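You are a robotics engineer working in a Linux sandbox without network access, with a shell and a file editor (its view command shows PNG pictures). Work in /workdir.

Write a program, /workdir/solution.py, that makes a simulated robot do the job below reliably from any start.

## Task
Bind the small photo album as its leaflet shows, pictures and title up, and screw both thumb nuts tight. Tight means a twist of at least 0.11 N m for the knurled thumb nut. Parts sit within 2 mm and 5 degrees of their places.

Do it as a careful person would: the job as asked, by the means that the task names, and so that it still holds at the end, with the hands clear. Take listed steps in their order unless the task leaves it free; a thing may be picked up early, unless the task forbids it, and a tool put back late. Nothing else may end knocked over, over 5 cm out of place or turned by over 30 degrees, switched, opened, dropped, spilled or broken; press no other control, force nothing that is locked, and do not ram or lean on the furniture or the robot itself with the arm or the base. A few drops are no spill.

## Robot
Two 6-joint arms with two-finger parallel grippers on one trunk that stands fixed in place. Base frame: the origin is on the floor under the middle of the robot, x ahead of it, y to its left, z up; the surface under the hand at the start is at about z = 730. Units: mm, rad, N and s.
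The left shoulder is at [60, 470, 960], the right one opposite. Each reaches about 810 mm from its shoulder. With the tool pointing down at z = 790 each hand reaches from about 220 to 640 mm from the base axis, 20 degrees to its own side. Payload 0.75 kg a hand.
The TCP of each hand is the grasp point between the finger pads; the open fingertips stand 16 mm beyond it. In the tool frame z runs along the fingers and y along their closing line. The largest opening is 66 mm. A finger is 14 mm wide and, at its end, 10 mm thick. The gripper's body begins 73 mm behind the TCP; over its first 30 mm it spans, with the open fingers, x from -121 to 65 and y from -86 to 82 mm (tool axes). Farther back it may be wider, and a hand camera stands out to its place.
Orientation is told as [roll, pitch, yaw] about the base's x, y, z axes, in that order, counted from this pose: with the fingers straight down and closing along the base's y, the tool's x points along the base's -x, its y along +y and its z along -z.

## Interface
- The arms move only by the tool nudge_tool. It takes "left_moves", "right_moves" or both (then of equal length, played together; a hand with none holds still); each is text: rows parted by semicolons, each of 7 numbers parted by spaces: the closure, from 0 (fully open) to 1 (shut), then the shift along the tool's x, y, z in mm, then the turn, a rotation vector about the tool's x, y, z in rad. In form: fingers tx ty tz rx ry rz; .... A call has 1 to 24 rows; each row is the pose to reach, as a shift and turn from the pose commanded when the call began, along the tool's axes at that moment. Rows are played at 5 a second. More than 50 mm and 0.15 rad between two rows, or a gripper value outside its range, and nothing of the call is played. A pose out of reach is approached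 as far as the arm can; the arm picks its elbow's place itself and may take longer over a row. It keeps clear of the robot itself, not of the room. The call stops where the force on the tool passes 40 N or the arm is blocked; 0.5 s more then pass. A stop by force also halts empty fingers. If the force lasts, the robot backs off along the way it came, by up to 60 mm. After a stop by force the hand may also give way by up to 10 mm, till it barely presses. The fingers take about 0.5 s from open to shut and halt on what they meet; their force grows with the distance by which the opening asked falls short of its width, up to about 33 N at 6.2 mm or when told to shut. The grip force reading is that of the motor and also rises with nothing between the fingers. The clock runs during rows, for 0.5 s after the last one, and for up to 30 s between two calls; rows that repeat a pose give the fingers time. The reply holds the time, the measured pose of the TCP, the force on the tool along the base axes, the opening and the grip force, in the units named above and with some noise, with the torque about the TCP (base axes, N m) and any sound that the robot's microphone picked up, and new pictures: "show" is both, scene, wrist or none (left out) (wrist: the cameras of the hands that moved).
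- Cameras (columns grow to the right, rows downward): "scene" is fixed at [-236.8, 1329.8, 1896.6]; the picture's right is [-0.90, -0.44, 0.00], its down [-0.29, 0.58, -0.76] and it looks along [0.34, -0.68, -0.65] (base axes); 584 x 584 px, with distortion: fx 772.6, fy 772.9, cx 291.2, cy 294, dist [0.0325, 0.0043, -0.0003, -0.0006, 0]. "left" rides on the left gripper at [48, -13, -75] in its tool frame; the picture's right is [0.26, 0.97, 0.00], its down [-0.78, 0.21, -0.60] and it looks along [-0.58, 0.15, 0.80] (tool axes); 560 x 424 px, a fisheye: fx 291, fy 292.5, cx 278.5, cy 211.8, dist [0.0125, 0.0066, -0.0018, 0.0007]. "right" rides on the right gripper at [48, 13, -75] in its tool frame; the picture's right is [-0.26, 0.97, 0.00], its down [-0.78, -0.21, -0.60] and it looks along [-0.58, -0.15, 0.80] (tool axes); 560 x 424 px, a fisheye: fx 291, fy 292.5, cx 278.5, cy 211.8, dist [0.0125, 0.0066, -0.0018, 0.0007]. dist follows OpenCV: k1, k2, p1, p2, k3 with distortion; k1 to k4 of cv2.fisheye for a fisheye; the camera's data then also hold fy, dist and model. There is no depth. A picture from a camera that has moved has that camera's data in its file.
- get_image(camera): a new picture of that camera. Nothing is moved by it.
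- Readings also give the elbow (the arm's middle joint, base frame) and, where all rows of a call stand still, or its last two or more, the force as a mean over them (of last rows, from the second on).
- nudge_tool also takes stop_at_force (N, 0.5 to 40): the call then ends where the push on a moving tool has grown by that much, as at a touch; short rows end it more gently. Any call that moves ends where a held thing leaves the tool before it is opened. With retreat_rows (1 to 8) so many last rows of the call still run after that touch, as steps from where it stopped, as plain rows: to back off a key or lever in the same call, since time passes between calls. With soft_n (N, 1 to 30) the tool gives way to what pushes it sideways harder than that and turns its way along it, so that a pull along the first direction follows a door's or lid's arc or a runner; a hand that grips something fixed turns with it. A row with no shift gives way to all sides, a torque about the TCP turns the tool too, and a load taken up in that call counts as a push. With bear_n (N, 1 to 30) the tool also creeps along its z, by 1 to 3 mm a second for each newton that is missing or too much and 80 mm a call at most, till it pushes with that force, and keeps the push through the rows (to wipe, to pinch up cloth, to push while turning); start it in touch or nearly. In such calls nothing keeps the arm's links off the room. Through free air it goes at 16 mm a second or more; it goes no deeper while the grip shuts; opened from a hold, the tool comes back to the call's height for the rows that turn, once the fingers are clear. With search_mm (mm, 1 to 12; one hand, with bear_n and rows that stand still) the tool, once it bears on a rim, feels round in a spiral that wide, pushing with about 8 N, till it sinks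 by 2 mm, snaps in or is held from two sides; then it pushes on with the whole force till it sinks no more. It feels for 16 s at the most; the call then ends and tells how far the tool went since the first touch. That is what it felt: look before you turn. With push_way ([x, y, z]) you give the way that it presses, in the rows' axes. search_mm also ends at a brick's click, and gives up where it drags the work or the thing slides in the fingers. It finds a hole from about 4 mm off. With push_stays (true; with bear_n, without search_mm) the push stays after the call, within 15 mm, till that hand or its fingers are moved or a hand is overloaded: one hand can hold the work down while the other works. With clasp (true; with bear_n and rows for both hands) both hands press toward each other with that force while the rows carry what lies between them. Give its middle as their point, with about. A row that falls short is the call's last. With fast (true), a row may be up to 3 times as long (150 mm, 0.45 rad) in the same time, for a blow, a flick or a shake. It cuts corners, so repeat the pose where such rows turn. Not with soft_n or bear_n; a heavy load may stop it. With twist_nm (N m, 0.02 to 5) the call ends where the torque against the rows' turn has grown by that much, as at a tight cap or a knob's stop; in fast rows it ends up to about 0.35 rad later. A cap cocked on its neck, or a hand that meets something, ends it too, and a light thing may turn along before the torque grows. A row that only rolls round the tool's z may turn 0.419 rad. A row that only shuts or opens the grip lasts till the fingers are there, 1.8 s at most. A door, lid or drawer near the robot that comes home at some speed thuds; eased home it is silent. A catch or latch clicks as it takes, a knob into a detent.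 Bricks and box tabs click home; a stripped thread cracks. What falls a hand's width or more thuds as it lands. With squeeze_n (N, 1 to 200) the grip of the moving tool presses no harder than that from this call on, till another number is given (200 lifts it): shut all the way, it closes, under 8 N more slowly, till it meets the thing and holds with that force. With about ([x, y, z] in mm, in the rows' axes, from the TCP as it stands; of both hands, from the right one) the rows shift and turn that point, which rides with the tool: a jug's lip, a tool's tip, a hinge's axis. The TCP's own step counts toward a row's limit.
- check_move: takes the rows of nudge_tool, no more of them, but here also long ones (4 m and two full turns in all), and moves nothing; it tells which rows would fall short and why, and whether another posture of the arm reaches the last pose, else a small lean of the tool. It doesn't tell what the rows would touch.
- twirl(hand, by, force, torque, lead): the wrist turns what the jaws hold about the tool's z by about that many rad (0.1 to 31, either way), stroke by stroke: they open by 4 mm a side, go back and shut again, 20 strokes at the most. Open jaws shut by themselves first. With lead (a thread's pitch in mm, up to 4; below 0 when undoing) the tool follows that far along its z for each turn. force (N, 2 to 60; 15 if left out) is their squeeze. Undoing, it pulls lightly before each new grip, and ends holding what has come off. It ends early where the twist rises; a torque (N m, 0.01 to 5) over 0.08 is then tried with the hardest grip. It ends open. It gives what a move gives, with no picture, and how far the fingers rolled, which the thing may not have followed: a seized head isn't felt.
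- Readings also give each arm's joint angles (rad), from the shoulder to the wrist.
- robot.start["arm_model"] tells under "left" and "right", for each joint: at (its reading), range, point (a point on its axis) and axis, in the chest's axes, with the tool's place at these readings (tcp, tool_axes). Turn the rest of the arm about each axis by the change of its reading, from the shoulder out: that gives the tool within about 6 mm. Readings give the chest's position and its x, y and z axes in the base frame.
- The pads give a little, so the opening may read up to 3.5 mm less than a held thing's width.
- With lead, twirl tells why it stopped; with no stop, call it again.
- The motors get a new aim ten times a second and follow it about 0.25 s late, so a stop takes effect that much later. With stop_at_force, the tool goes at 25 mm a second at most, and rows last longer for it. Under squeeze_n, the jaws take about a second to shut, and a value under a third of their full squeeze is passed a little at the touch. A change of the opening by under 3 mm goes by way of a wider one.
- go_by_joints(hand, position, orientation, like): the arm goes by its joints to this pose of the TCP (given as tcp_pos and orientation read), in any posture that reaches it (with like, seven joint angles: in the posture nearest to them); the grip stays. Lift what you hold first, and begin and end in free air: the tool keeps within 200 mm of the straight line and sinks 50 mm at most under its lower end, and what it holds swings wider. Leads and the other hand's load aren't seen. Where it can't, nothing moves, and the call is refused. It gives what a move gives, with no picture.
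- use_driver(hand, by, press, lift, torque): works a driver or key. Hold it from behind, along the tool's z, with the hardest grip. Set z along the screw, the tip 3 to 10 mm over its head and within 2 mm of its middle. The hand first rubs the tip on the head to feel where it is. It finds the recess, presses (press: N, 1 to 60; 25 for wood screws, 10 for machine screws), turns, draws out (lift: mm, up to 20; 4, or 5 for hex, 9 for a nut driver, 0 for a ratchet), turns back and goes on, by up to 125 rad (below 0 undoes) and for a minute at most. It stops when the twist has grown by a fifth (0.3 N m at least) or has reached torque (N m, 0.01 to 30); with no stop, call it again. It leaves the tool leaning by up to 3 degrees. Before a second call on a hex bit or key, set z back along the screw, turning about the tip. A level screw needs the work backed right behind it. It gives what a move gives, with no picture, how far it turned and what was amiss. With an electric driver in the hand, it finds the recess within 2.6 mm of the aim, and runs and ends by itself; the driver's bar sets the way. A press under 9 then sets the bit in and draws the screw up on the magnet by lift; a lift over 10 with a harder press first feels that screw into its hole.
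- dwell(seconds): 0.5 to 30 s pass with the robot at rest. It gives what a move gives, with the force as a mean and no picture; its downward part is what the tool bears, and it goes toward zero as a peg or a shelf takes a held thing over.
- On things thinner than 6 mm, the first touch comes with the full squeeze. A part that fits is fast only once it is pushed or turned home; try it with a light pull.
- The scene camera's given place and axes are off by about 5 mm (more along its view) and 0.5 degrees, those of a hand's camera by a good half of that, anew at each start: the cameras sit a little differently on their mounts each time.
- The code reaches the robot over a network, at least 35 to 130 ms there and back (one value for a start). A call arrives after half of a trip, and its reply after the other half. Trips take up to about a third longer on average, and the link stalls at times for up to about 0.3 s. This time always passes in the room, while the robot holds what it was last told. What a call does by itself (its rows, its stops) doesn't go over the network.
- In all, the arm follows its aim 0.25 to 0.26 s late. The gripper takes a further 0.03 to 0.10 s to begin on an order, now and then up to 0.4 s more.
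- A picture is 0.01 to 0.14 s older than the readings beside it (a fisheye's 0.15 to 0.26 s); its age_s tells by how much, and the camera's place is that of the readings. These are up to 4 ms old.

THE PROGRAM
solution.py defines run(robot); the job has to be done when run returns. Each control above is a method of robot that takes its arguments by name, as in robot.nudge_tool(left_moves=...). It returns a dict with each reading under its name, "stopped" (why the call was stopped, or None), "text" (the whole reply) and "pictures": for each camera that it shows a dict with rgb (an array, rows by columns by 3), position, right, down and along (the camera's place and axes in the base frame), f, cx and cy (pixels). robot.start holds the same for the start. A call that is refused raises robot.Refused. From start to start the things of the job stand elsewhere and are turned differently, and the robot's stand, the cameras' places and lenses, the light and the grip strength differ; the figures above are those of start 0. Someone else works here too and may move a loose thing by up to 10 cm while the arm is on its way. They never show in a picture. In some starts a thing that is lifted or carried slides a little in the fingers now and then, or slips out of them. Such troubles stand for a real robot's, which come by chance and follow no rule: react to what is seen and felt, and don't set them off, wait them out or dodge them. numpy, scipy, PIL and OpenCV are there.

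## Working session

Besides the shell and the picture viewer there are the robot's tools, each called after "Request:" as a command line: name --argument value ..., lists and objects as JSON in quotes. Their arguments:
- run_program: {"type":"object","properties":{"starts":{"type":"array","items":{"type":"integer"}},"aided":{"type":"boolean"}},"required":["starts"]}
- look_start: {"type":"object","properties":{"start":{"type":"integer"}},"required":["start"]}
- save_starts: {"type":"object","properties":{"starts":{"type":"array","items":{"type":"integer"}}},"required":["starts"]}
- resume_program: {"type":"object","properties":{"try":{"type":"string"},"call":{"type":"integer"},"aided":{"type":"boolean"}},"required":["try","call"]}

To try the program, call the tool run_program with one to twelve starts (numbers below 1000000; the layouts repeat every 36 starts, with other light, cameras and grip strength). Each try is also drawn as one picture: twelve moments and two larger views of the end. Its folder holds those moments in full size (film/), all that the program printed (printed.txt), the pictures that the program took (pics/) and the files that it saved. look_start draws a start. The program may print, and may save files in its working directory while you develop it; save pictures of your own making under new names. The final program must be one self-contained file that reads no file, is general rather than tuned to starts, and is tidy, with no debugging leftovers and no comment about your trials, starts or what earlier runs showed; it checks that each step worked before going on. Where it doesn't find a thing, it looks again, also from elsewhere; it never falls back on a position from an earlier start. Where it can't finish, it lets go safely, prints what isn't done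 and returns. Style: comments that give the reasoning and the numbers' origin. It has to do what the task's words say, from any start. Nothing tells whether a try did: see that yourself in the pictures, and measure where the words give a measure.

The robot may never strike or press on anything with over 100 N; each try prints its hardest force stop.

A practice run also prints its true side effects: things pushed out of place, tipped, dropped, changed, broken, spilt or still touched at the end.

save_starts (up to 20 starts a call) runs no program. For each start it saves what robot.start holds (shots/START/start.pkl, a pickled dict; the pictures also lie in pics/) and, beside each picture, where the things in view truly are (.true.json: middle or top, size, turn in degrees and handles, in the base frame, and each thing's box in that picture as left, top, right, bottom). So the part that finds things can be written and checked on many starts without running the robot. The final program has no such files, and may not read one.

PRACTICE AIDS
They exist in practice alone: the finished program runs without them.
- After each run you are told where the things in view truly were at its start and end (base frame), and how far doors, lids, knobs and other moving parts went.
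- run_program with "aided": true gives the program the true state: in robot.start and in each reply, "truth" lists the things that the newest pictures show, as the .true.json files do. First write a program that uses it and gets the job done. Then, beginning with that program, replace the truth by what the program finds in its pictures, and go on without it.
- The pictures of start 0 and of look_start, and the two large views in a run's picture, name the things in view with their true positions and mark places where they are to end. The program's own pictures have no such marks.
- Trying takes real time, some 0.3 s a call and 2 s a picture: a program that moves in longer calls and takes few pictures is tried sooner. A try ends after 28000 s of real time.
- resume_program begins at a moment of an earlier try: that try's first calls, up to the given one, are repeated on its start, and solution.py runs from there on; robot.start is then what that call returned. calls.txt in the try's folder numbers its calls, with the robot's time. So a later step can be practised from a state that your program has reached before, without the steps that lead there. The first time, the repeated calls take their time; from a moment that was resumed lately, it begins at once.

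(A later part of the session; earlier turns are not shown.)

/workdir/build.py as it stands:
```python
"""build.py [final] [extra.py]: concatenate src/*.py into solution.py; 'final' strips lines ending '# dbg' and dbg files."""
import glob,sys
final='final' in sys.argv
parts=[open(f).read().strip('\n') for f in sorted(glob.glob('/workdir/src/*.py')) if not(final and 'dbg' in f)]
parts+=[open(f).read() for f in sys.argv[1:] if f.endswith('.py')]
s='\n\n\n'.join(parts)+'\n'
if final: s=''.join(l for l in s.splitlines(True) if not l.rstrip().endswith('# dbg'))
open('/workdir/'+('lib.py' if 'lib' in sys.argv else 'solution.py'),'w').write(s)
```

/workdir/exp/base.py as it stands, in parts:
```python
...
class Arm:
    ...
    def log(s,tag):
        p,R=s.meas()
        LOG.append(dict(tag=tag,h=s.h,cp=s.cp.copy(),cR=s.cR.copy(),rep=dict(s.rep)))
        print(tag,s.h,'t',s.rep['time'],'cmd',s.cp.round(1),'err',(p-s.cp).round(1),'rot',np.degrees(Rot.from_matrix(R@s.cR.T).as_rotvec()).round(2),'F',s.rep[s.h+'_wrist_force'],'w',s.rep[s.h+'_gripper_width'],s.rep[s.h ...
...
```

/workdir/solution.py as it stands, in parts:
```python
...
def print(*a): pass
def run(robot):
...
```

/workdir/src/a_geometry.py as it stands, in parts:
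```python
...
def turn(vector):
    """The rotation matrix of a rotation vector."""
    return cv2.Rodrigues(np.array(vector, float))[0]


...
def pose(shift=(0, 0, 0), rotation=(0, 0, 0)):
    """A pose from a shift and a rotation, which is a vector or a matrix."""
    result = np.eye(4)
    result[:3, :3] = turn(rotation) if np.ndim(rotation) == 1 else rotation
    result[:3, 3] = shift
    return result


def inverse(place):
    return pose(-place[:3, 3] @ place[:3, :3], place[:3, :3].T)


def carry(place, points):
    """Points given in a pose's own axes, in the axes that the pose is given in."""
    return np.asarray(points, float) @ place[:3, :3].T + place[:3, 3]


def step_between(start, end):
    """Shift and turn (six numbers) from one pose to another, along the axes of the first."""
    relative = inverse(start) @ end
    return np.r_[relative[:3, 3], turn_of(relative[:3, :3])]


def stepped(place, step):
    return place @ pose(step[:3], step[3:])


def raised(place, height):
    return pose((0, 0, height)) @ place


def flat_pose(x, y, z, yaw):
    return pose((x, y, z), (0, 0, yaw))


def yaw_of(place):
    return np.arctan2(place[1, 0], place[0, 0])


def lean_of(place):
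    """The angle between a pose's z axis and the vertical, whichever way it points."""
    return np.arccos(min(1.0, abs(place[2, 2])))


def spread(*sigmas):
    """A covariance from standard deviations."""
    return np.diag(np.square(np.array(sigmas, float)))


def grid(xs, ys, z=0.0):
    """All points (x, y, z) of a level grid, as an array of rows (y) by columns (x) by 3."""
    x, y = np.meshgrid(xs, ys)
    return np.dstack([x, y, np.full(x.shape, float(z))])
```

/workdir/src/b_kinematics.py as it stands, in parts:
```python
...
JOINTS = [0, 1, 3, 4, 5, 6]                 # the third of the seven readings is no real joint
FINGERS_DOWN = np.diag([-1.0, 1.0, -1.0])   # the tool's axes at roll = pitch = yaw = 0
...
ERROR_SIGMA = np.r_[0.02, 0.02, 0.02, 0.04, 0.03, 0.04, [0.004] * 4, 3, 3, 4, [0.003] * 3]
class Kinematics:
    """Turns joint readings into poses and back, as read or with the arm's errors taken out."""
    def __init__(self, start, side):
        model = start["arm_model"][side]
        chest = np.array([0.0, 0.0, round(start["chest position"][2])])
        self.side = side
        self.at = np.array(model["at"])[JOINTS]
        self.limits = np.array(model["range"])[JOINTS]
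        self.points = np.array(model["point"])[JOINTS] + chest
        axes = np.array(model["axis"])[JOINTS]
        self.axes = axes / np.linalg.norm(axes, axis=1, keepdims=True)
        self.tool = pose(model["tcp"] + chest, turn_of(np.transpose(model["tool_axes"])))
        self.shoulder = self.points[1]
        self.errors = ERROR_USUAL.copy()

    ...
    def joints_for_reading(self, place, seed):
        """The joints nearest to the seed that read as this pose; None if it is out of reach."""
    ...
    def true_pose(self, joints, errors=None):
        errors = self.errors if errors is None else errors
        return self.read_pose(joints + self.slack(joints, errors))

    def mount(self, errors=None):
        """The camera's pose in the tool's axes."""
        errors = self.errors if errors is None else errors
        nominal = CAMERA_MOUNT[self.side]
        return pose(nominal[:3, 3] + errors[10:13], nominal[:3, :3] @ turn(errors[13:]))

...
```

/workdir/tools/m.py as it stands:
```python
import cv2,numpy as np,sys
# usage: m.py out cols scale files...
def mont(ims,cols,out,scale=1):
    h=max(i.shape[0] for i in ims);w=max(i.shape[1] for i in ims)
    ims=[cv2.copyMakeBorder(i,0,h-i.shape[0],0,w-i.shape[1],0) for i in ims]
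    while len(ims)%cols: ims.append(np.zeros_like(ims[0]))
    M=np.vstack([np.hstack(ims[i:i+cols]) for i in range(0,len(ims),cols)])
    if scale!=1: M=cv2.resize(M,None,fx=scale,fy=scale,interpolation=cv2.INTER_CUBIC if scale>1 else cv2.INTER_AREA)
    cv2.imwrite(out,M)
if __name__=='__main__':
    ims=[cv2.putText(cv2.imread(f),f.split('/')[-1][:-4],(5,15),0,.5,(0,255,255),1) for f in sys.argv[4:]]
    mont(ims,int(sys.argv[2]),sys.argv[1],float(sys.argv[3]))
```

```bash
cd /workdir; sed -i 's/chest = np.array(\[0.0, 0.0, round(start\["chest position"\]\[2\])\])/chest = np.round(start["chest position"])/' src/b_kinematics.py
cat > src/c_camera.py <<'E'
# ------------------------------------------------------------------------------------ pictures

FULL_OPENING = 66.0
FINGERTIP = 16.0        # the fingertips stand this far beyond the TCP

# Colours as (ln R/G, ln B/G), with the table's wood as the reference for the camera's cast.
# Glare pulls a colour toward white, which is (0, 0).
COLOURS = {"table": (0.29, -0.31), "pine": (0.18, -0.23), "pink": (0.28, 0.08),
           "brown": (0.58, -0.28), "orange": (0.57, -0.58), "yellow": (0.12, -0.76),
           "green": (-0.29, -0.45), "blue": (-0.25, 0.32), "brass": (0.24, -0.80),
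           "grey": (-0.02, 0.05)}


def finger_outline(opening, side):
    """The tip's two corners and the edges that run up from them, in the tool's axes.

    These are the lines of a finger that the hand's camera sees against the background.
    """
    inner = side * opening / 2
    return (np.array([8.69, inner + side * 0.11, 16.79]), np.array([0.19, side * 0.49, -1]),
            np.array([-1.36, inner - side * 0.12, 16.03]), np.array([-0.35, side * 0.09, -1]))


def sample(image, pixels):
    """The image's values at pixels (rows by columns by 2), interpolated; zero outside it."""
    return cv2.remap(image, pixels.astype(np.float32), None, cv2.INTER_LINEAR)


def chroma_of(rgb):
    logs = np.log(rgb + 4)
    return np.dstack([logs[..., 0] - logs[..., 1], logs[..., 2] - logs[..., 1]])


class View:
    """A picture of a hand's camera, with the joint readings at which it was taken."""

    def __init__(self, kinematics, picture, joints, opening):
        self.kinematics, self.joints, self.opening = kinematics, joints, opening
        self.picture = picture["rgb"]
        self.focal = np.array([picture["f"], picture["fy"]])
        self.centre = np.array([picture["cx"], picture["cy"]])
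        self.distortion = np.array(picture["dist"])
        self.colours = {}
        self.refresh()

    def refresh(self):
        """Works out again what depends on the arm's errors."""
        self.tool = self.kinematics.true_pose(self.joints)
        self.pose = self.tool @ self.kinematics.mount()
        self.clear = self.clear_of_hand()

    @property
    def rgb(self):
        return cv2.GaussianBlur(self.picture.astype(np.float32), (0, 0), 0.7)

    def lens(self, points):
        """Pixels of points that are given in the camera's axes."""
        radius = np.hypot(points[..., 0], points[..., 1]) + 1e-9
        angle = np.minimum(np.arctan2(radius, points[..., 2]), 1.4)
        bent = angle * np.polyval(np.r_[self.distortion[::-1], 1], angle * angle)
        return points[..., :2] * (bent / radius)[..., None] * self.focal + self.centre

    def pixels(self, points):
        return self.lens(carry(inverse(self.pose), points))

    def clear_of_hand(self):
        """1 where the picture shows the room, 0 at the fingers and the lens's dark corners."""
        height, width = self.picture.shape[:2]
        clear = np.zeros((height, width), np.uint8)
        cv2.circle(clear, (width // 2, height // 2), 305, 1, -1)
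        clear[:2] = clear[-45:] = clear[:, :2] = clear[:, -2:] = 0
        from_tool = inverse(self.kinematics.mount())
        for side in (1, -1):
            near, up_near, far, up_far = finger_outline(self.opening, side)
            inner = side * self.opening / 2
            blade = [corner + up * rise for rise in (0, 15, 30, 45, 60, 80)
                     for corner, up in ((near, up_near), (far, up_far))]
            blade += [near + (0.19 * rise, 0, -rise) for rise in (30, 60)]
            blade += [near + (0.05 * rise, side * 0.56 * rise, -rise) for rise in (30, 60)]
            bracket = [(x, inner + side * y, z) for x in (-5, 19) for y in (0, 27)
                       for z in (-28, -75)]
            for solid in (blade, bracket):
                outline = cv2.convexHull(np.int32(self.lens(carry(from_tool, solid)).round()))
                cv2.fillConvexPoly(clear, outline, 0)
                cv2.polylines(clear, [outline], True, 0, 5)
        return clear

    def sort_colours(self, cast):
        """Gives each pixel a likelihood (0 to 255) of showing each material."""
        rgb = self.rgb
        chroma = chroma_of(rgb) - np.float32(cast)
        likes = {}
        for name, colour in COLOURS.items():
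            colour = np.float32(colour)
            palest, deepest = (0.55, 1.25) if name in ("table", "pine", "pink") else (0.6, 1.7)
            share = np.clip(chroma @ colour / (colour @ colour), palest, deepest)
            off = chroma - share[..., None] * colour
            likes[name] = np.exp(-(off[..., 0] ** 2 + off[..., 1] ** 2) / (2 * 0.065 ** 2))
        # The exposure differs between pictures, so brightness is judged against the wood's.
        light = rgb.mean(2)
        wood = (likes["table"] > 0.6) & (self.clear > 0)
        self.level = np.median(light[wood]) if wood.sum() > 2000 else 95.0
        likes["grey"] *= np.clip((1.15 - light / self.level) / 0.3, 0, 1)
        likes["bare"] = np.maximum(np.maximum(likes.pop("table"), likes.pop("pine")),
                                   likes.pop("pink"))
        # Brass differs too little from the yellow page to be weighed against it.
        brass = likes.pop("brass")
        total = sum(likes.values()) + 0.03
        self.colours = {name: np.uint8(255 * like / total) for name, like in likes.items()}
        self.colours["brass"] = np.uint8(255 * brass / (total - likes["yellow"] + brass))

    def colour(self, name):
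        return self.colours[name].astype(np.float32) / 255


def colour_cast(views):
    """A camera's colour cast: how far the commonest wood-like colour is from the table's."""
    chroma = np.vstack([chroma_of(view.rgb)[::4, ::4][view.clear[::4, ::4] > 0] for view in views])
    table = np.array(COLOURS["table"])
    middle = table
    for radius in (0.2, 0.15, 0.1, 0.07, 0.07, 0.07):
        middle = chroma[np.linalg.norm(chroma - middle, axis=1) < radius].mean(0)
    return middle - table


def calibrate_mount(views):
    """Finds the camera's place on the tool from the open fingers' outline.

    The fingers stay put in the pictures while the room changes, so the pictures' mean shows them
    dark on an even ground. Returns the mount's six errors and their information matrix.
    """
    view, kinematics = views[0], views[0].kinematics
    mean = cv2.GaussianBlur(np.mean([v.picture.mean(2) for v in views], 0), (0, 0), 0.7)
    points, along = [], []
    for side in (1, -1):
        near, up_near, far, up_far = finger_outline(FULL_OPENING, side)
        for start, way, steps in ((far, up_far, np.linspace(3, 22, 14)),
                                  (near, up_near, np.linspace(3, 22, 14)),
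                                  (near, far - near, (0.3, 0.5, 0.7))):
            points += [start + way * step for step in steps]
            along += [way * (side if way is up_near else -side)] * len(steps)
    points, along = np.array(points), np.array(along)

    def shown(mount_errors, spots):
        return view.lens(carry(inverse(kinematics.mount(np.r_[np.zeros(10), mount_errors])), spots))

    errors, prior = np.zeros(6), np.diag(ERROR_SIGMA[10:] ** -2.0)
    for reach in (24, 16, 10, 5, 3, 3):
        pixels = shown(errors, points)
        outward = (shown(errors, points + 0.01 * along) - pixels)[:, ::-1] * (1, -1)
        outward /= np.linalg.norm(outward, axis=1, keepdims=True)
        offsets = np.arange(-reach - 1, reach + 1.1, 0.5)
        light = sample(np.float32(mean), pixels[:, None] + offsets[:, None] * outward[:, None])
        rise = light[:, 2:] - light[:, :-2]
        edge = offsets[1:-1][0] + 0.5 * peak_places(rise, np.argmax(rise[:, 1:-1], 1) + 1)
        slopes = np.column_stack([((shown(errors + d, points) - pixels) * outward).sum(1) / 1e-4
                                  for d in np.eye(6) * 1e-4])
        step = np.zeros(6)
        for _ in range(4):
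            weight = 3 / (1 + ((edge - slopes @ step) / max(0.5, reach / 4)) ** 2)
            information = slopes.T @ (slopes * weight[:, None]) + prior
            step = np.linalg.solve(information, slopes.T @ (weight * edge) - prior @ errors)
        errors += step
    return errors, information


def peak_places(curves, peaks):
    """Where the curves (rows) peak, between their samples, given one inner sample for each."""
    rows = np.arange(len(curves)).reshape((-1,) + (1,) * (peaks.ndim - 1))
    before, top, after = (curves[rows, peaks + k] for k in (-1, 0, 1))
    return peaks + np.clip(0.5 * (before - after) / np.minimum(before - 2 * top + after, -1e-6),
                           -0.5, 0.5)
E
cat > exp/ds.py <<'E'
"""offline survey dataset"""
import sys,pickle,json,subprocess,time
sys.path[:0]=['/workdir','/workdir/tools']
subprocess.run(['python','/workdir/build.py','lib'])
from lib import *
from m import mont
np.set_printoptions(precision=2,suppress=True,linewidth=200)
STARTS=[2,5,7,10,12,19,23,24,25,27,28,35]
def reading(r,h): return pose(r[h+'_tcp_pos'],Rotation.from_euler('xyz',r[h+'_orientation']).as_matrix()@FINGERS_DOWN)
def load(s,path=None):
    st=pickle.load(open(f'/workdir/shots/{s}/start.pkl','rb'));LG=pickle.load(open(path or f'/workdir/runs/005_start{s}/log.pkl','rb'))
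    K={h:Kinematics(st,h) for h in('left','right')};V={h:[] for h in K}
    for l in LG:
        r=l['rep'];h=l['h']
        if r.get('pictures') and h+'_tcp_pos' in r:
            q=K[h].joints_for_reading(reading(r,h),np.array(r[h+'_joint angles'])[JOINTS])
            V[h].append(View(K[h],r['pictures'][h],q,r[h+'_gripper_width']))
    T={}
    for l in LG:
        for t in l['rep'].get('truth',[]): T[t['name'],tuple(t['centre'])]=t
    return K,V,list(T.values())
def prep(s):
    K,V,T=load(s);MI={}
    for h in K:
        op=[v for v in V[h] if v.opening>64]
        K[h].errors[10:],MI[h]=calibrate_mount(op)
        for v in V[h]: v.refresh()
        c=colour_cast(op[:8])
        for v in V[h]: v.sort_colours(c)
    return K,V,T,MI
PAL={'bare':(90,90,90),'brown':(20,40,140),'orange':(0,140,255),'yellow':(0,255,255),'green':(0,200,0),'blue':(255,80,0),'grey':(255,0,255)}
def classim(v):
    I=sum(v.colour(n)[...,None]*np.float32(c) for n,c in PAL.items());I=np.maximum(I,v.colour('brass')[...,None]*np.float32((255,0,0)))
    return np.uint8(np.clip(I,0,255)*(.4+.6*v.clear[...,None]))
def bgr(v): return v.picture[...,::-1].copy()
E
cat > exp/t4.py <<'E'
from ds import *
g,M=pickle.load(open('fing0.pkl','rb'));o=[]
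for i,s in enumerate(STARTS[:6]):
    t=time.time();K,V,T,MI=prep(s)
    for j,h in enumerate(K): print(s,h,K[h].errors[10:]*[1,1,1,100,100,100],M[2*i+j],round(time.time()-t,1))
    if i in(1,):
        for v in [V['left'][0],V['left'][9],V['right'][10]]:
            I=bgr(v);I[cv2.morphologyEx(v.clear,cv2.MORPH_GRADIENT,np.ones((2,2)))>0]=(0,255,0);o.append(I)
        o+=[classim(v) for v in [V['left'][0],V['left'][9],V['right'][10]]]
    if i==3: o+=[bgr(V['left'][4]),classim(V['left'][4]),classim(V['right'][2])]
mont(o,3,'/workdir/view/a.png')
E
cd exp; python t4.py
```

```text
2 left [ 2.48 -0.38 -0.65  0.05  0.03 -0.31] [ 2.41 -0.36 -1.03  0.21  0.04 -0.29] 3.4
2 right [ 1.77 -2.81 -2.47 -0.12  0.03 -0.25] [ 1.79 -2.67 -2.65 -0.19 -0.05 -0.25] 3.4
5 left [ 4.8   1.14 -6.23 -0.04  0.12 -0.2 ] [ 4.7   1.14 -6.6   0.14  0.15 -0.17] 2.8
5 right [-0.36 -4.05  2.26  0.07 -0.09  0.15] [-0.39 -4.04  2.05  0.11 -0.11  0.09] 2.8
7 left [ 2.81  4.42 -6.18 -0.07  0.14 -0.32] [ 2.84  4.27 -6.35 -0.13  0.23 -0.34] 2.6
7 right [ 1.31 -1.62  0.74 -0.11  0.01 -0.31] [ 1.22 -1.58  0.49  0.01 -0.02 -0.32] 2.6
10 left [-1.69  1.27  5.29 -0.02  0.04 -0.22] [-1.62  1.16  5.04 -0.1   0.09 -0.22] 2.6
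10 right [ 3.09 -2.31 -5.25 -0.1  -0.07  0.08] [ 3.11 -2.27 -5.44 -0.11 -0.09  0.12] 2.6
12 left [ 0.57 -3.    0.96 -0.03  0.05 -0.53] [ 0.56 -3.03  0.66  0.02  0.05 -0.55] 2.8
12 right [ 1.93 -1.93 -1.56 -0.11 -0.02  0.23] [ 2.   -1.96 -1.75 -0.16  0.03  0.26] 2.8
19 left [ 1.16  0.13 -4.17  0.04  0.1  -0.32] [ 1.06  0.08 -4.49  0.16  0.16 -0.25] 2.8
19 right [-5.39 -2.29  5.16  0.04 -0.08  0.11] [-5.43 -2.2   4.97  0.06 -0.15  0.09] 2.8
```

View /workdir/view/a.png

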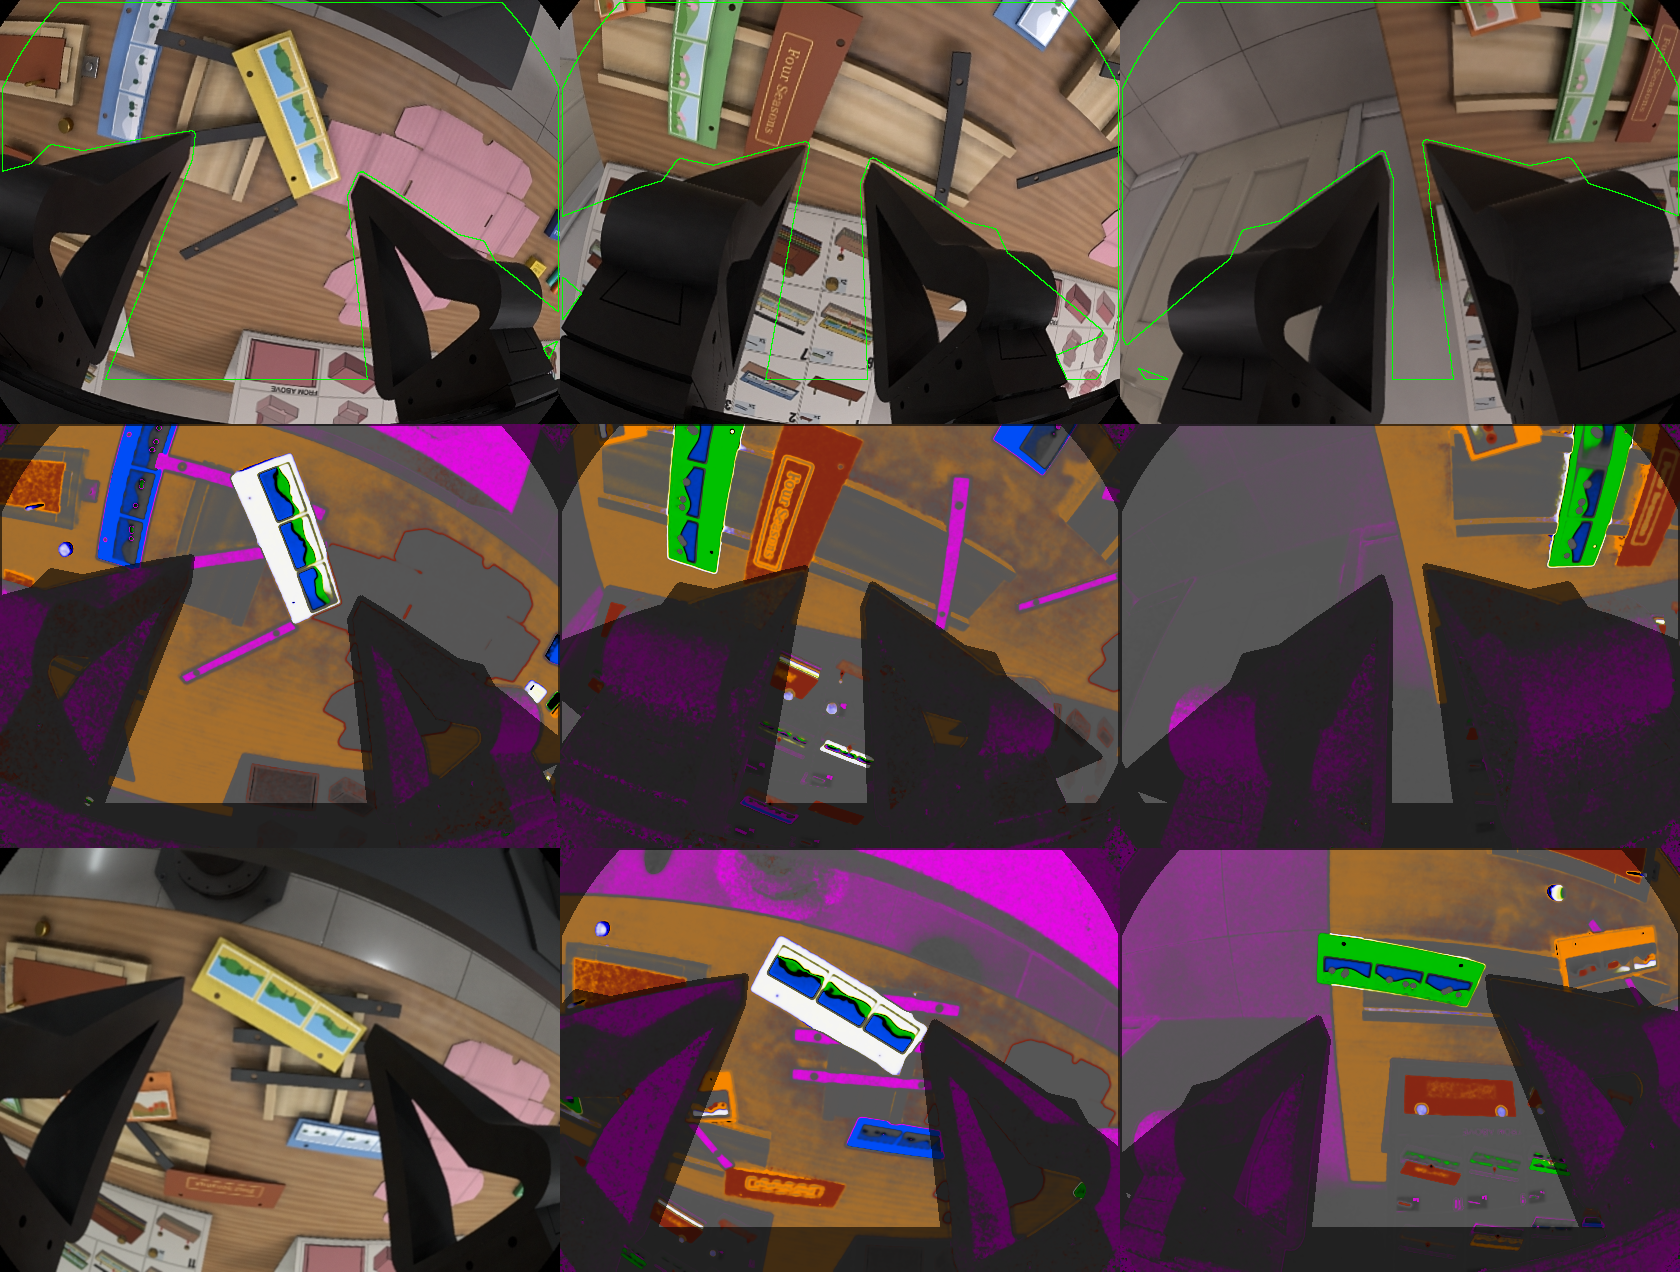

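```bash
cd /workdir; python - <<'E'
s=open('src/c_camera.py').read()
s=s.replace("""for x in (-5, 19) for y in (0, 27)
                       for z in (-28, -75)]""","""for x in (-5, 19) for y in (0, 38)
                       for z in (-27, -75)]""")
s=s.replace("else (0.6, 1.7)","else (0.6, 1.7)\n            if name in('orange',): palest=.9")
open('src/c_camera.py','w').write(s)
E
cat > src/d_shapes.py <<'E'
# ------------------------------------------------------------------------------ the parts' shapes

# A part's origin is the middle of its underside. For the leaves x runs along the length, and +y
# is the side of the holes. The sizes were measured on the parts.
TABLE = 730.0
LENGTH, LEAF_WIDTH, SPACER_WIDTH = 170.0, 58.0, 15.0
HOLE_X, HOLE_Y, HOLE_RADIUS = 60.0, 21.5, 3.0
PAGE_BOARD, PAGE_PHOTOS, SPACER, COVER = 2.0, 5.0, 3.0, 4.0     # heights
POST_TOP = 36.0                                                 # over the back cover's underside
NUT_RADIUS, NUT_HEIGHT, NUT_HEAD = 8.5, 13.0, 6.0

# What an edge looks like: the part's colour ends, white begins, or a thin bright line.
OUTLINE, WHITE, LINE = range(3)


def rectangle(x0, x1, y0, y1, z, look, wall=0.0, step=4.0, inward=False):
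    """Edge points as rows of place (3), outward direction (2), look and the wall's height."""
    rows = []
    for start, end, outward in (((x0, y0), (x1, y0), (0, -1)), ((x0, y1), (x1, y1), (0, 1)),
                                ((x0, y0), (x0, y1), (-1, 0)), ((x1, y0), (x1, y1), (1, 0))):
        length = np.hypot(*np.subtract(end, start))
        count = max(5, int(length / step))
        for share in np.linspace(2.5 / length, 1 - 2.5 / length, count):
            spot = np.add(start, np.subtract(end, start) * share)
            rows.append([*spot, z, *np.multiply(outward, -1 if inward else 1), look, wall])
    return rows


def circle(x, y, z, radius, wall, count, hole):
    ways = [(np.cos(a), np.sin(a)) for a in np.arange(count) * 2 * np.pi / count]
    sign = -1 if hole else 1
    return [[x + radius * c, y + radius * s, z, sign * c, sign * s, OUTLINE, wall] for c, s in ways]


def holes(y, thickness):
    return [row for x in (-HOLE_X, HOLE_X)
            for row in circle(x, y, thickness, HOLE_RADIUS, thickness, 10, True)]


class Shape:
    """What is known of a kind of part: its size, its colour and the edges that show."""

    def __init__(self, name, colour, width, thickness, edges, hole_y=HOLE_Y, length=LENGTH):
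        self.name, self.colour, self.hole_y = name, colour, hole_y
        self.length, self.width, self.thickness = length, width, thickness
        self.is_page = name.endswith("page")
        self.height = PAGE_PHOTOS if self.is_page else thickness
        edges = np.array(edges, float)
        self.points, self.looks, self.walls = edges[:, :3], edges[:, 5], edges[:, 6]
        self.outward = np.column_stack([edges[:, 3:5], np.zeros(len(edges))])
        self.along = np.cross((0, 0, 1), self.outward)

    def cloud(self, step=4.0, margin=0.0):
        """Points that cover the part's underside."""
        spans = [np.linspace(-size / 2 - margin, size / 2 + margin, int(size / step) + 2)
                 for size in (self.length, self.width)]
        return grid(*spans).reshape(-1, 3)


def board_outline(width, thickness):
    return rectangle(-LENGTH / 2, LENGTH / 2, -width / 2, width / 2, thickness, OUTLINE, thickness)


def page_shape(colour):
    photos = [row for x in (-54, 0, 54) for row in
              rectangle(x - 25.5, x + 25.5, -25.5, 7, PAGE_PHOTOS, WHITE, step=6, inward=True)]
    return Shape(colour + " page", colour, LEAF_WIDTH, PAGE_BOARD,
                 board_outline(LEAF_WIDTH, PAGE_BOARD) + photos + holes(HOLE_Y, PAGE_BOARD))


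PAGES = [page_shape(colour) for colour in ("blue", "orange", "yellow", "green")]
BACK_COVER = Shape("back cover", "brown", LEAF_WIDTH, COVER, board_outline(LEAF_WIDTH, COVER))
FRONT_COVER = Shape("front cover", "brown", LEAF_WIDTH, COVER,
                    board_outline(LEAF_WIDTH, COVER) + holes(HOLE_Y, COVER)
                    + rectangle(-54, 54, -21, 2.5, COVER, LINE))
SPACER_STRIP = Shape("spacer", "grey", SPACER_WIDTH, SPACER,
                     board_outline(SPACER_WIDTH, SPACER) + holes(0, SPACER), hole_y=0.0)
NUT = Shape("thumb nut", "brass", 2 * NUT_RADIUS, NUT_HEIGHT,
            circle(0, 0, NUT_HEIGHT, NUT_RADIUS, NUT_HEAD, 32, False), length=2 * NUT_RADIUS)

# The leaflet's order, from the back cover up.
LEAVES = [shape for page in PAGES for shape in (page, SPACER_STRIP)] + [FRONT_COVER]
E
cat > src/e_fitting.py <<'E'
# ------------------------------------------------------------------ fitting a shape to pictures

class Edges:
    """The places in one picture where a shape's edges may be, near where a pose puts them."""

    def __init__(self, view, shape, place, covariance):
        self.view = view
        eye = carry(inverse(place), view.pose[:3, 3])
        points = shape.points.copy()
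        sight = eye - points
        facing = (sight * shape.outward).sum(1) / np.maximum(sight[:, 2], 1)
        # A wall that faces the camera ends at its foot. On a page it is much darker than the top,
        # which makes two close edges, and the raised photos hide the far edges beside them.
        points[:, 2] -= shape.walls * (facing > 0)
        usable = sight[:, 2] > 10
        if shape.is_page:
            hidden = (facing < -0.6) & (points[:, 1] < 10)
            usable &= (shape.looks != OUTLINE) | ((facing < 0.15) & ~hidden)
        to_camera = inverse(view.pose) @ place
        pixels, beside, beyond = (view.lens(carry(to_camera, points + way))
                                  for way in (0, 0.1 * shape.along, 0.1 * shape.outward))
        normals = (beside - pixels)[:, ::-1] * (1, -1)
        normals *= (np.sign(((beyond - pixels) * normals).sum(1))
                    / (np.linalg.norm(normals, axis=1) + 1e-9))[:, None]
        usable &= sample(view.clear, pixels[None])[0] > 0
        self.index = np.flatnonzero(usable)
        self.points, self.normals = points[usable], normals[usable]
        self.reach = 2.0
        self.found, self.strength = np.zeros((2, len(self.points), 3))
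        if usable.any():
            slopes = self.predict(place)[1]
            sigma = np.sqrt(((slopes @ covariance) * slopes).sum(1))
            self.search(shape, pixels[usable], shape.looks[usable], np.minimum(2 + 2.2 * sigma, 30))

    def search(self, shape, pixels, looks, reaches):
        """Keeps the three best edges on the line across each point."""
        self.reach = np.percentile(reaches, 80)
        offsets = np.arange(-np.ceil(reaches.max()) - 3, np.ceil(reaches.max()) + 3.1, 0.5)
        lines = pixels[:, None] + offsets[:, None] * self.normals[:, None]
        aside = 1.2 * self.normals[:, None, ::-1] * (1, -1)
        rgb, own = (sum(sample(image, lines + k * aside) for k in (-1, 0, 1)) / 3
                    for image in (self.view.rgb, self.view.colour(shape.colour)))
        rgb /= self.view.level

        def at(values, shift):
            return values[:, 6 + shift:len(offsets) - 6 + shift]

        white, light = rgb.min(2), rgb.mean(2)
        signal = np.choose(looks.astype(int)[:, None], [
            np.linalg.norm(at(rgb, 1) - at(rgb, -1), axis=2),
            2 * (at(white, 1) - at(white, -1)),
            2 * at(light, 0) - at(light, 3) - at(light, -3)])
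        inside = np.maximum(at(own, -3), at(own, -5))
        gate = np.choose(looks.astype(int)[:, None], [
            inside * (1 - np.minimum(at(own, 4), at(own, 6))),
            np.clip((at(white, 3) - 0.9) / 0.3, 0, 1) * np.clip(3 * inside, 0.3, 1),
            np.minimum(at(own, 6), at(own, -6)) / 2 + 0.5])
        clear = sample(self.view.clear, lines) > 0
        score = np.clip(signal / 0.12, 0, 1) * gate * at(clear, 2) * at(clear, -2)
        score *= np.abs(at(offsets[None], 0)) <= reaches[:, None]
        score = score[:, 1:-1] * ((signal[:, 1:-1] >= signal[:, :-2])
                                  & (signal[:, 1:-1] > signal[:, 2:]))
        best = np.argsort(-score, axis=1)[:, :3]
        self.strength = np.take_along_axis(score, best, 1)
        self.found = ((pixels * self.normals).sum(1)[:, None] + offsets[6]
                      + 0.5 * peak_places(signal, best + 1))

    def predict(self, place):
        """Where a pose puts each edge across its line, and how that changes with the pose."""
        to_camera = inverse(self.view.pose) @ place
        steps = np.vstack([np.zeros(3), np.eye(3) * 0.01])[:, None]
        across = (self.view.lens(carry(to_camera, self.points + steps)) * self.normals).sum(2)
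        slopes = (across[1:] - across[0]).T / 0.01
        return across[0], np.hstack([slopes, np.cross(self.points, slopes)])

    def match(self, place, scale):
        """For each point the likeliest edge's distance and its weight, and the slopes."""
        across, slopes = self.predict(place)
        misses = self.found - across[:, None]
        weights = self.strength / (1 + (misses / scale) ** 2) ** 2
        rows, best = np.arange(len(across)), weights.argmax(1)
        return misses[rows, best], weights[rows, best], slopes


class Fit:
    """The pose that best lays a shape's edges on those of some pictures, given a first guess.

    `support` counts the edge points that were found and `share` is their part of those in view.
    Steps and covariances are along the part's own axes.
    """

    def __init__(self, shape, views, guess, covariance, rounds=3):
        self.shape, self.pose = shape, guess
        prior, doubt = np.linalg.inv(covariance), covariance
        for done in range(1, rounds + 1):
            self.edges = [Edges(view, shape, self.pose, doubt) for view in views]
            # Far edges count at first; then the scale narrows to a pixel.
            for scale in np.geomspace(max(e.reach for e in self.edges) * 0.8, 1.2, 6):
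                self.information, pull = np.zeros((6, 6)), np.zeros(6)
                for edges in self.edges:
                    misses, weights, slopes = edges.match(self.pose, scale)
                    weights = weights / max(scale / 2, 1) ** 2
                    self.information += slopes.T @ (slopes * weights[:, None])
                    pull += slopes.T @ (weights * misses)
                self.covariance = np.linalg.inv(self.information + prior)
                self.pose = stepped(self.pose, self.covariance
                                    @ (pull - prior @ step_between(guess, self.pose)))
            doubt = 2 * self.covariance + covariance * 0.1 ** done
        self.weights = [edges.match(self.pose, 1.8)[1] for edges in self.edges]
        self.support = sum(weights.sum() for weights in self.weights)
        self.share = self.support / max(1, sum(map(len, self.weights)))

    def share_of(self, chosen):
        """The share that was found of some of the shape's points, and how many were in view."""
        weights = np.concatenate([w[chosen[e.index]] for w, e in zip(self.weights, self.edges)])
        return weights.sum() / max(1, len(weights)), len(weights)


class Plan:
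    """A picture redrawn as seen from straight above, on a level plane, 2 mm to a cell."""

    CELL = 2.0

    def __init__(self, view, height, middle=None, reach=None):
        eye = view.pose[:3, 3]
        reach = 1.7 * (eye[2] - height) if reach is None else reach    # 60 degrees off the plumb
        self.view, self.height, self.middle = view, height, eye[:2] if middle is None else middle
        span = np.arange(-reach, reach, self.CELL)
        self.spots = grid(span + self.middle[0], span + self.middle[1], height)
        self.pixels = view.pixels(self.spots)
        self.seen = np.float32(sample(view.clear, self.pixels) > 0)

    def colour(self, name):
        return sample(self.view.colour(name), self.pixels) * self.seen

    def bars(self, colour, width, most):
        """Poses of the likeliest bars of this colour and width and of the leaves' length.

        Bare table counts against a bar; what is hidden or covered by other parts counts neither
        way, and the same colour beside or beyond it counts against it.
        """
        own = self.colour(colour)
        rows, columns = np.nonzero(cv2.blur(own, (5, 5)) > 0.7)
        if len(rows) < 40:
            return []
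        layers = cv2.blur(np.dstack([own - self.colour("bare"), own]), (2, 2), anchor=(0, 0))
        solid = np.column_stack([columns, rows])
        along, across = 5.0, 2.0 if width < 30 else 3.0      # mm to a cell of the turned plan
        size = (round(LENGTH / along) | 1, round(width / across) - 1 | 1)
        area = along * across * size[0] * size[1] / (LENGTH * width)
        peaks = []
        for yaw in np.radians(np.arange(0, 180, 4)):
            axes = turn((0, 0, yaw))[:2, :2] * (along, across) / self.CELL
            cells = solid @ np.linalg.inv(axes).T
            low, high = cells.min(0) - (26, 8), cells.max(0) + (26, 8)
            warp = np.column_stack([axes, axes @ low])
            turned = cv2.warpAffine(layers, warp, tuple(np.int32(high - low).tolist()),
                                    flags=cv2.INTER_LINEAR | cv2.WARP_INVERSE_MAP)
            fill, near, far = (cv2.boxFilter(turned[..., k], -1, (size[0] + 2 * a, size[1] + 2 * b),
                                             normalize=False, borderType=cv2.BORDER_CONSTANT)
                               for k, a, b in ((0, 0, 0), (1, 1, 1), (1, 3, 4)))
            score = (fill - 1.2 * (far - near)) * area / (size[0] * size[1])
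            for y, x in np.argwhere((score > 0.22) & (score >= cv2.dilate(score, np.ones((5, 15))))):
                spot = self.spots[0, 0, :2] + (warp @ (x, y, 1) + 0.5) * self.CELL
                peaks.append((score[y, x], flat_pose(*spot, self.height, yaw)))
        chosen = []
        for _, place in sorted(peaks, key=lambda peak: -peak[0]):
            if len(chosen) < most and not any(overlap(place, other, width) > 0.6 for other in chosen):
                chosen.append(place)
        return chosen


def overlap(place, other, width):
    """The share of a bar's middle line that runs within another bar, seen from above."""
    line = carry(place, np.linspace(-LENGTH / 2, LENGTH / 2, 18)[:, None] * (1, 0, 0))
    line = (line - other[:3, 3]) @ turn((0, 0, yaw_of(other)))
    return np.mean((abs(line[:, 0]) < LENGTH / 2 + 30) & (abs(line[:, 1]) < 0.6 * width))


HALF_TURN = pose(rotation=(0, 0, np.pi))


def first_doubt(view, place):
    """How far a part may be from a guess made on a level plane: mostly along the line of sight."""
    sight = carry(inverse(place), view.pose[:3, 3])
    sight = np.r_[sight / sight[2], 0, 0, 0]
    return spread(4, 2, 1, 0.12, 0.1, 0.03) + np.outer(sight, sight) * 9 ** 2


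def find_in_view(shape, plan):
    """The fits of a leaf or spacer that one picture bears out, the best first."""
    if shape.is_page:
        # The photos break up a page's colour, so it is found by the plain strip with the holes.
        bars = [bar @ flip @ pose((0, -18.5, 0)) for bar in plan.bars(shape.colour, 21, 2)
                for flip in (np.eye(4), HALF_TURN)]
    else:
        bars = plan.bars(shape.colour, shape.width, 6 if shape is SPACER_STRIP else 3)
        bars += [bar @ HALF_TURN for bar in bars if shape is FRONT_COVER]
    guesses = [raised(bar, -shape.thickness) for bar in bars]
    fits = [Fit(shape, [plan.view], guess, first_doubt(plan.view, guess)) for guess in guesses]
    return sorted(filter(believable, fits), key=lambda fit: -fit.support)


def believable(fit):
    """Whether enough of a shape's edges were found, and those that tell it from look-alikes."""
    shape = fit.shape
    if fit.support < (12 if shape is NUT else 25) or fit.share < 0.35:
        return False
    if shape.is_page or shape is FRONT_COVER:
        share, count = fit.share_of(shape.looks != OUTLINE)
        return share > 0.3 and count >= 10
    return True
E
cat > exp/t5.py <<'E'
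from ds import *
def draw(I,f,k=0,sc=1):
    e=f.edges[k];u=e.view.pixels(carry(f.pose,e.points))
    for p,w in zip(u,f.weights[k]): cv2.circle(I,tuple(np.int32((p+.5)*sc-.5).tolist()),1,(0,int(255*w),int(255*(1-w))),-1)
if __name__=='__main__':
    s=int(sys.argv[1]);K,V,T,MI=prep(s);o=[]
    for h in K:
        for v in V[h][:8]:
            t=time.time();P=Plan(v,747);I=bgr(v);out=[]
            for sh in PAGES+[FRONT_COVER,BACK_COVER]:
                for f in find_in_view(sh,P)[:2]:
                    draw(I,f);out.append('%s %s l%d y%d n%d %.2f'%(sh.name[:2],f.pose[:3,3].round(),np.degrees(lean_of(f.pose)),np.degrees(yaw_of(f.pose)),f.support,f.share))
            print(h[0],round(time.time()-t,1),' | '.join(out));o.append(I)
    print([(t['name'][:8],t['centre'],t['yaw'],t['tilt']) for t in T if 'album' in t['name'] and 'spacer' not in t['name']])
    mont(o[:6]+o[9:12],3,'/workdir/view/a.png')
E
cd exp; python t5.py 7 | sed 's/\. / /g'
```

```text
l 0.6 bl [290 307 735.] l4 y78 n101 0.77 | ye [410 395 734.] l9 y104 n54 0.60 | ba [663 289 751.] l6 y61 n57 0.76
l 0.7 ye [409 380 740.] l14 y104 n170 0.84
l 1.2 bl [389 380 744.] l24 y-75 n33 0.36 | ye [401 379 748.] l10 y104 n85 0.71 | gr [483  34 732.] l1 y4 n43 0.56 | ba [642 121 750.] l5 y86 n55 0.78 | ba [676 313 744.] l6 y68 n39 0.55
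l 1.3 bl [291 297 743.] l2 y78 n84 0.97 | or [497 -65 710.] l20 y3 n55 0.52 | ye [410 385 741.] l11 y104 n128 0.83 | gr [490  37 733.] l14 y-176 n106 0.71 | gr [490  38 724.] l15 y4 n75 0.70 | ba [653 282 771.] l12 y66 n48 0.82 | ba [300 124 735.] l6 y96 n31 0.41
l 1.1 bl [286 312 746.] l6 y77 n150 0.88 | ba [694 141 712.] l10 y81 n61 0.55 | ba [292 121 737.] l5 y94 n39 0.49
l 1.0 or [484 -45 736.] l0 y3 n40 0.49 | gr [478  42 740.] l0 y3 n55 0.72 | ba [677 136 721.] l32 y84 n85 0.76 | ba [290 113 747.] l5 y94 n37 0.48
l 1.7 bl [275 305 758.] l5 y78 n151 0.84 | or [480 -38 743.] l0 y4 n50 0.40 | ye [403 421 743.] l5 y108 n43 0.47 | gr [477  50 744.] l3 y4 n130 0.74 | ba [284 115 747.] l2 y94 n82 0.74 | ba [667 155 750.] l32 y65 n58 0.60
l 1.1 bl [279 304 747.] l3 y78 n100 0.85 | ye [400 396 744.] l7 y105 n44 0.47 | gr [477  46 734.] l4 y4 n38 0.82 | ba [288 111 739.] l4 y93 n51 0.75
r 0.1 
r 0.4 or [471 -69 746.] l2 y0 n88 0.73
r 0.5 or [473 -65 744.] l1 y0 n87 0.76 | gr [472  21 749.] l2 y0 n87 0.78 | gr [472  16 746.] l2 y-179 n35 0.44
r 1.0 or [470 -64 746.] l1 y0 n102 0.65 | gr [469  23 749.] l0 y1 n114 0.76 | gr [469  19 744.] l12 y-177 n64 0.60 | ba [281 107 738.] l0 y90 n86 0.85 | ba [669 187 730.] l10 y82 n40 0.67
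r 0.3 ba [284 105 745.] l2 y90 n64 0.83
r 1.3 bl [289 291 750.] l2 y75 n105 0.79 | or [472 -61 746.] l1 y0 n114 0.76 | gr [471  28 746.] l1 y0 n85 0.79 | gr [471  20 746.] l1 y-179 n32 0.42 | fr [538 178 735.] l14 y-85 n104 0.61 | ba [539 181 733.] l14 y94 n72 0.75 | ba [286 103 744.] l0 y90 n56 0.84
r 1.7 bl [288 293 752.] l5 y74 n88 0.85 | bl [297 289 754.] l7 y65 n26 0.36 | or [471 -60 746.] l3 y0 n98 0.55 | gr [469  28 750.] l1 y0 n137 0.77 | ba [285 106 745.] l1 y90 n88 0.79 | ba [679 148 734.] l6 y81 n48 0.49
r 0.4 or [471 -63 748.] l3 y0 n138 0.77
[('blue alb', [290.0, 292.0, 748.0], 74.0, 1), ('orange a', [470.0, -68.0, 748.0], 0.0, 0), ('yellow a', [415.0, 371.0, 747.0], 101.0, 14), ('green al', [470.0, 21.0, 748.0], 0.0, 0), ('album fr', [533.0, 159.0, 743.0], -87.0, 18), ('album le', [715.0, 221.0, 863.0], -98.0, 0), ('album ba', [285.0, 100.0, 762.0], -90.0, 0)]
```

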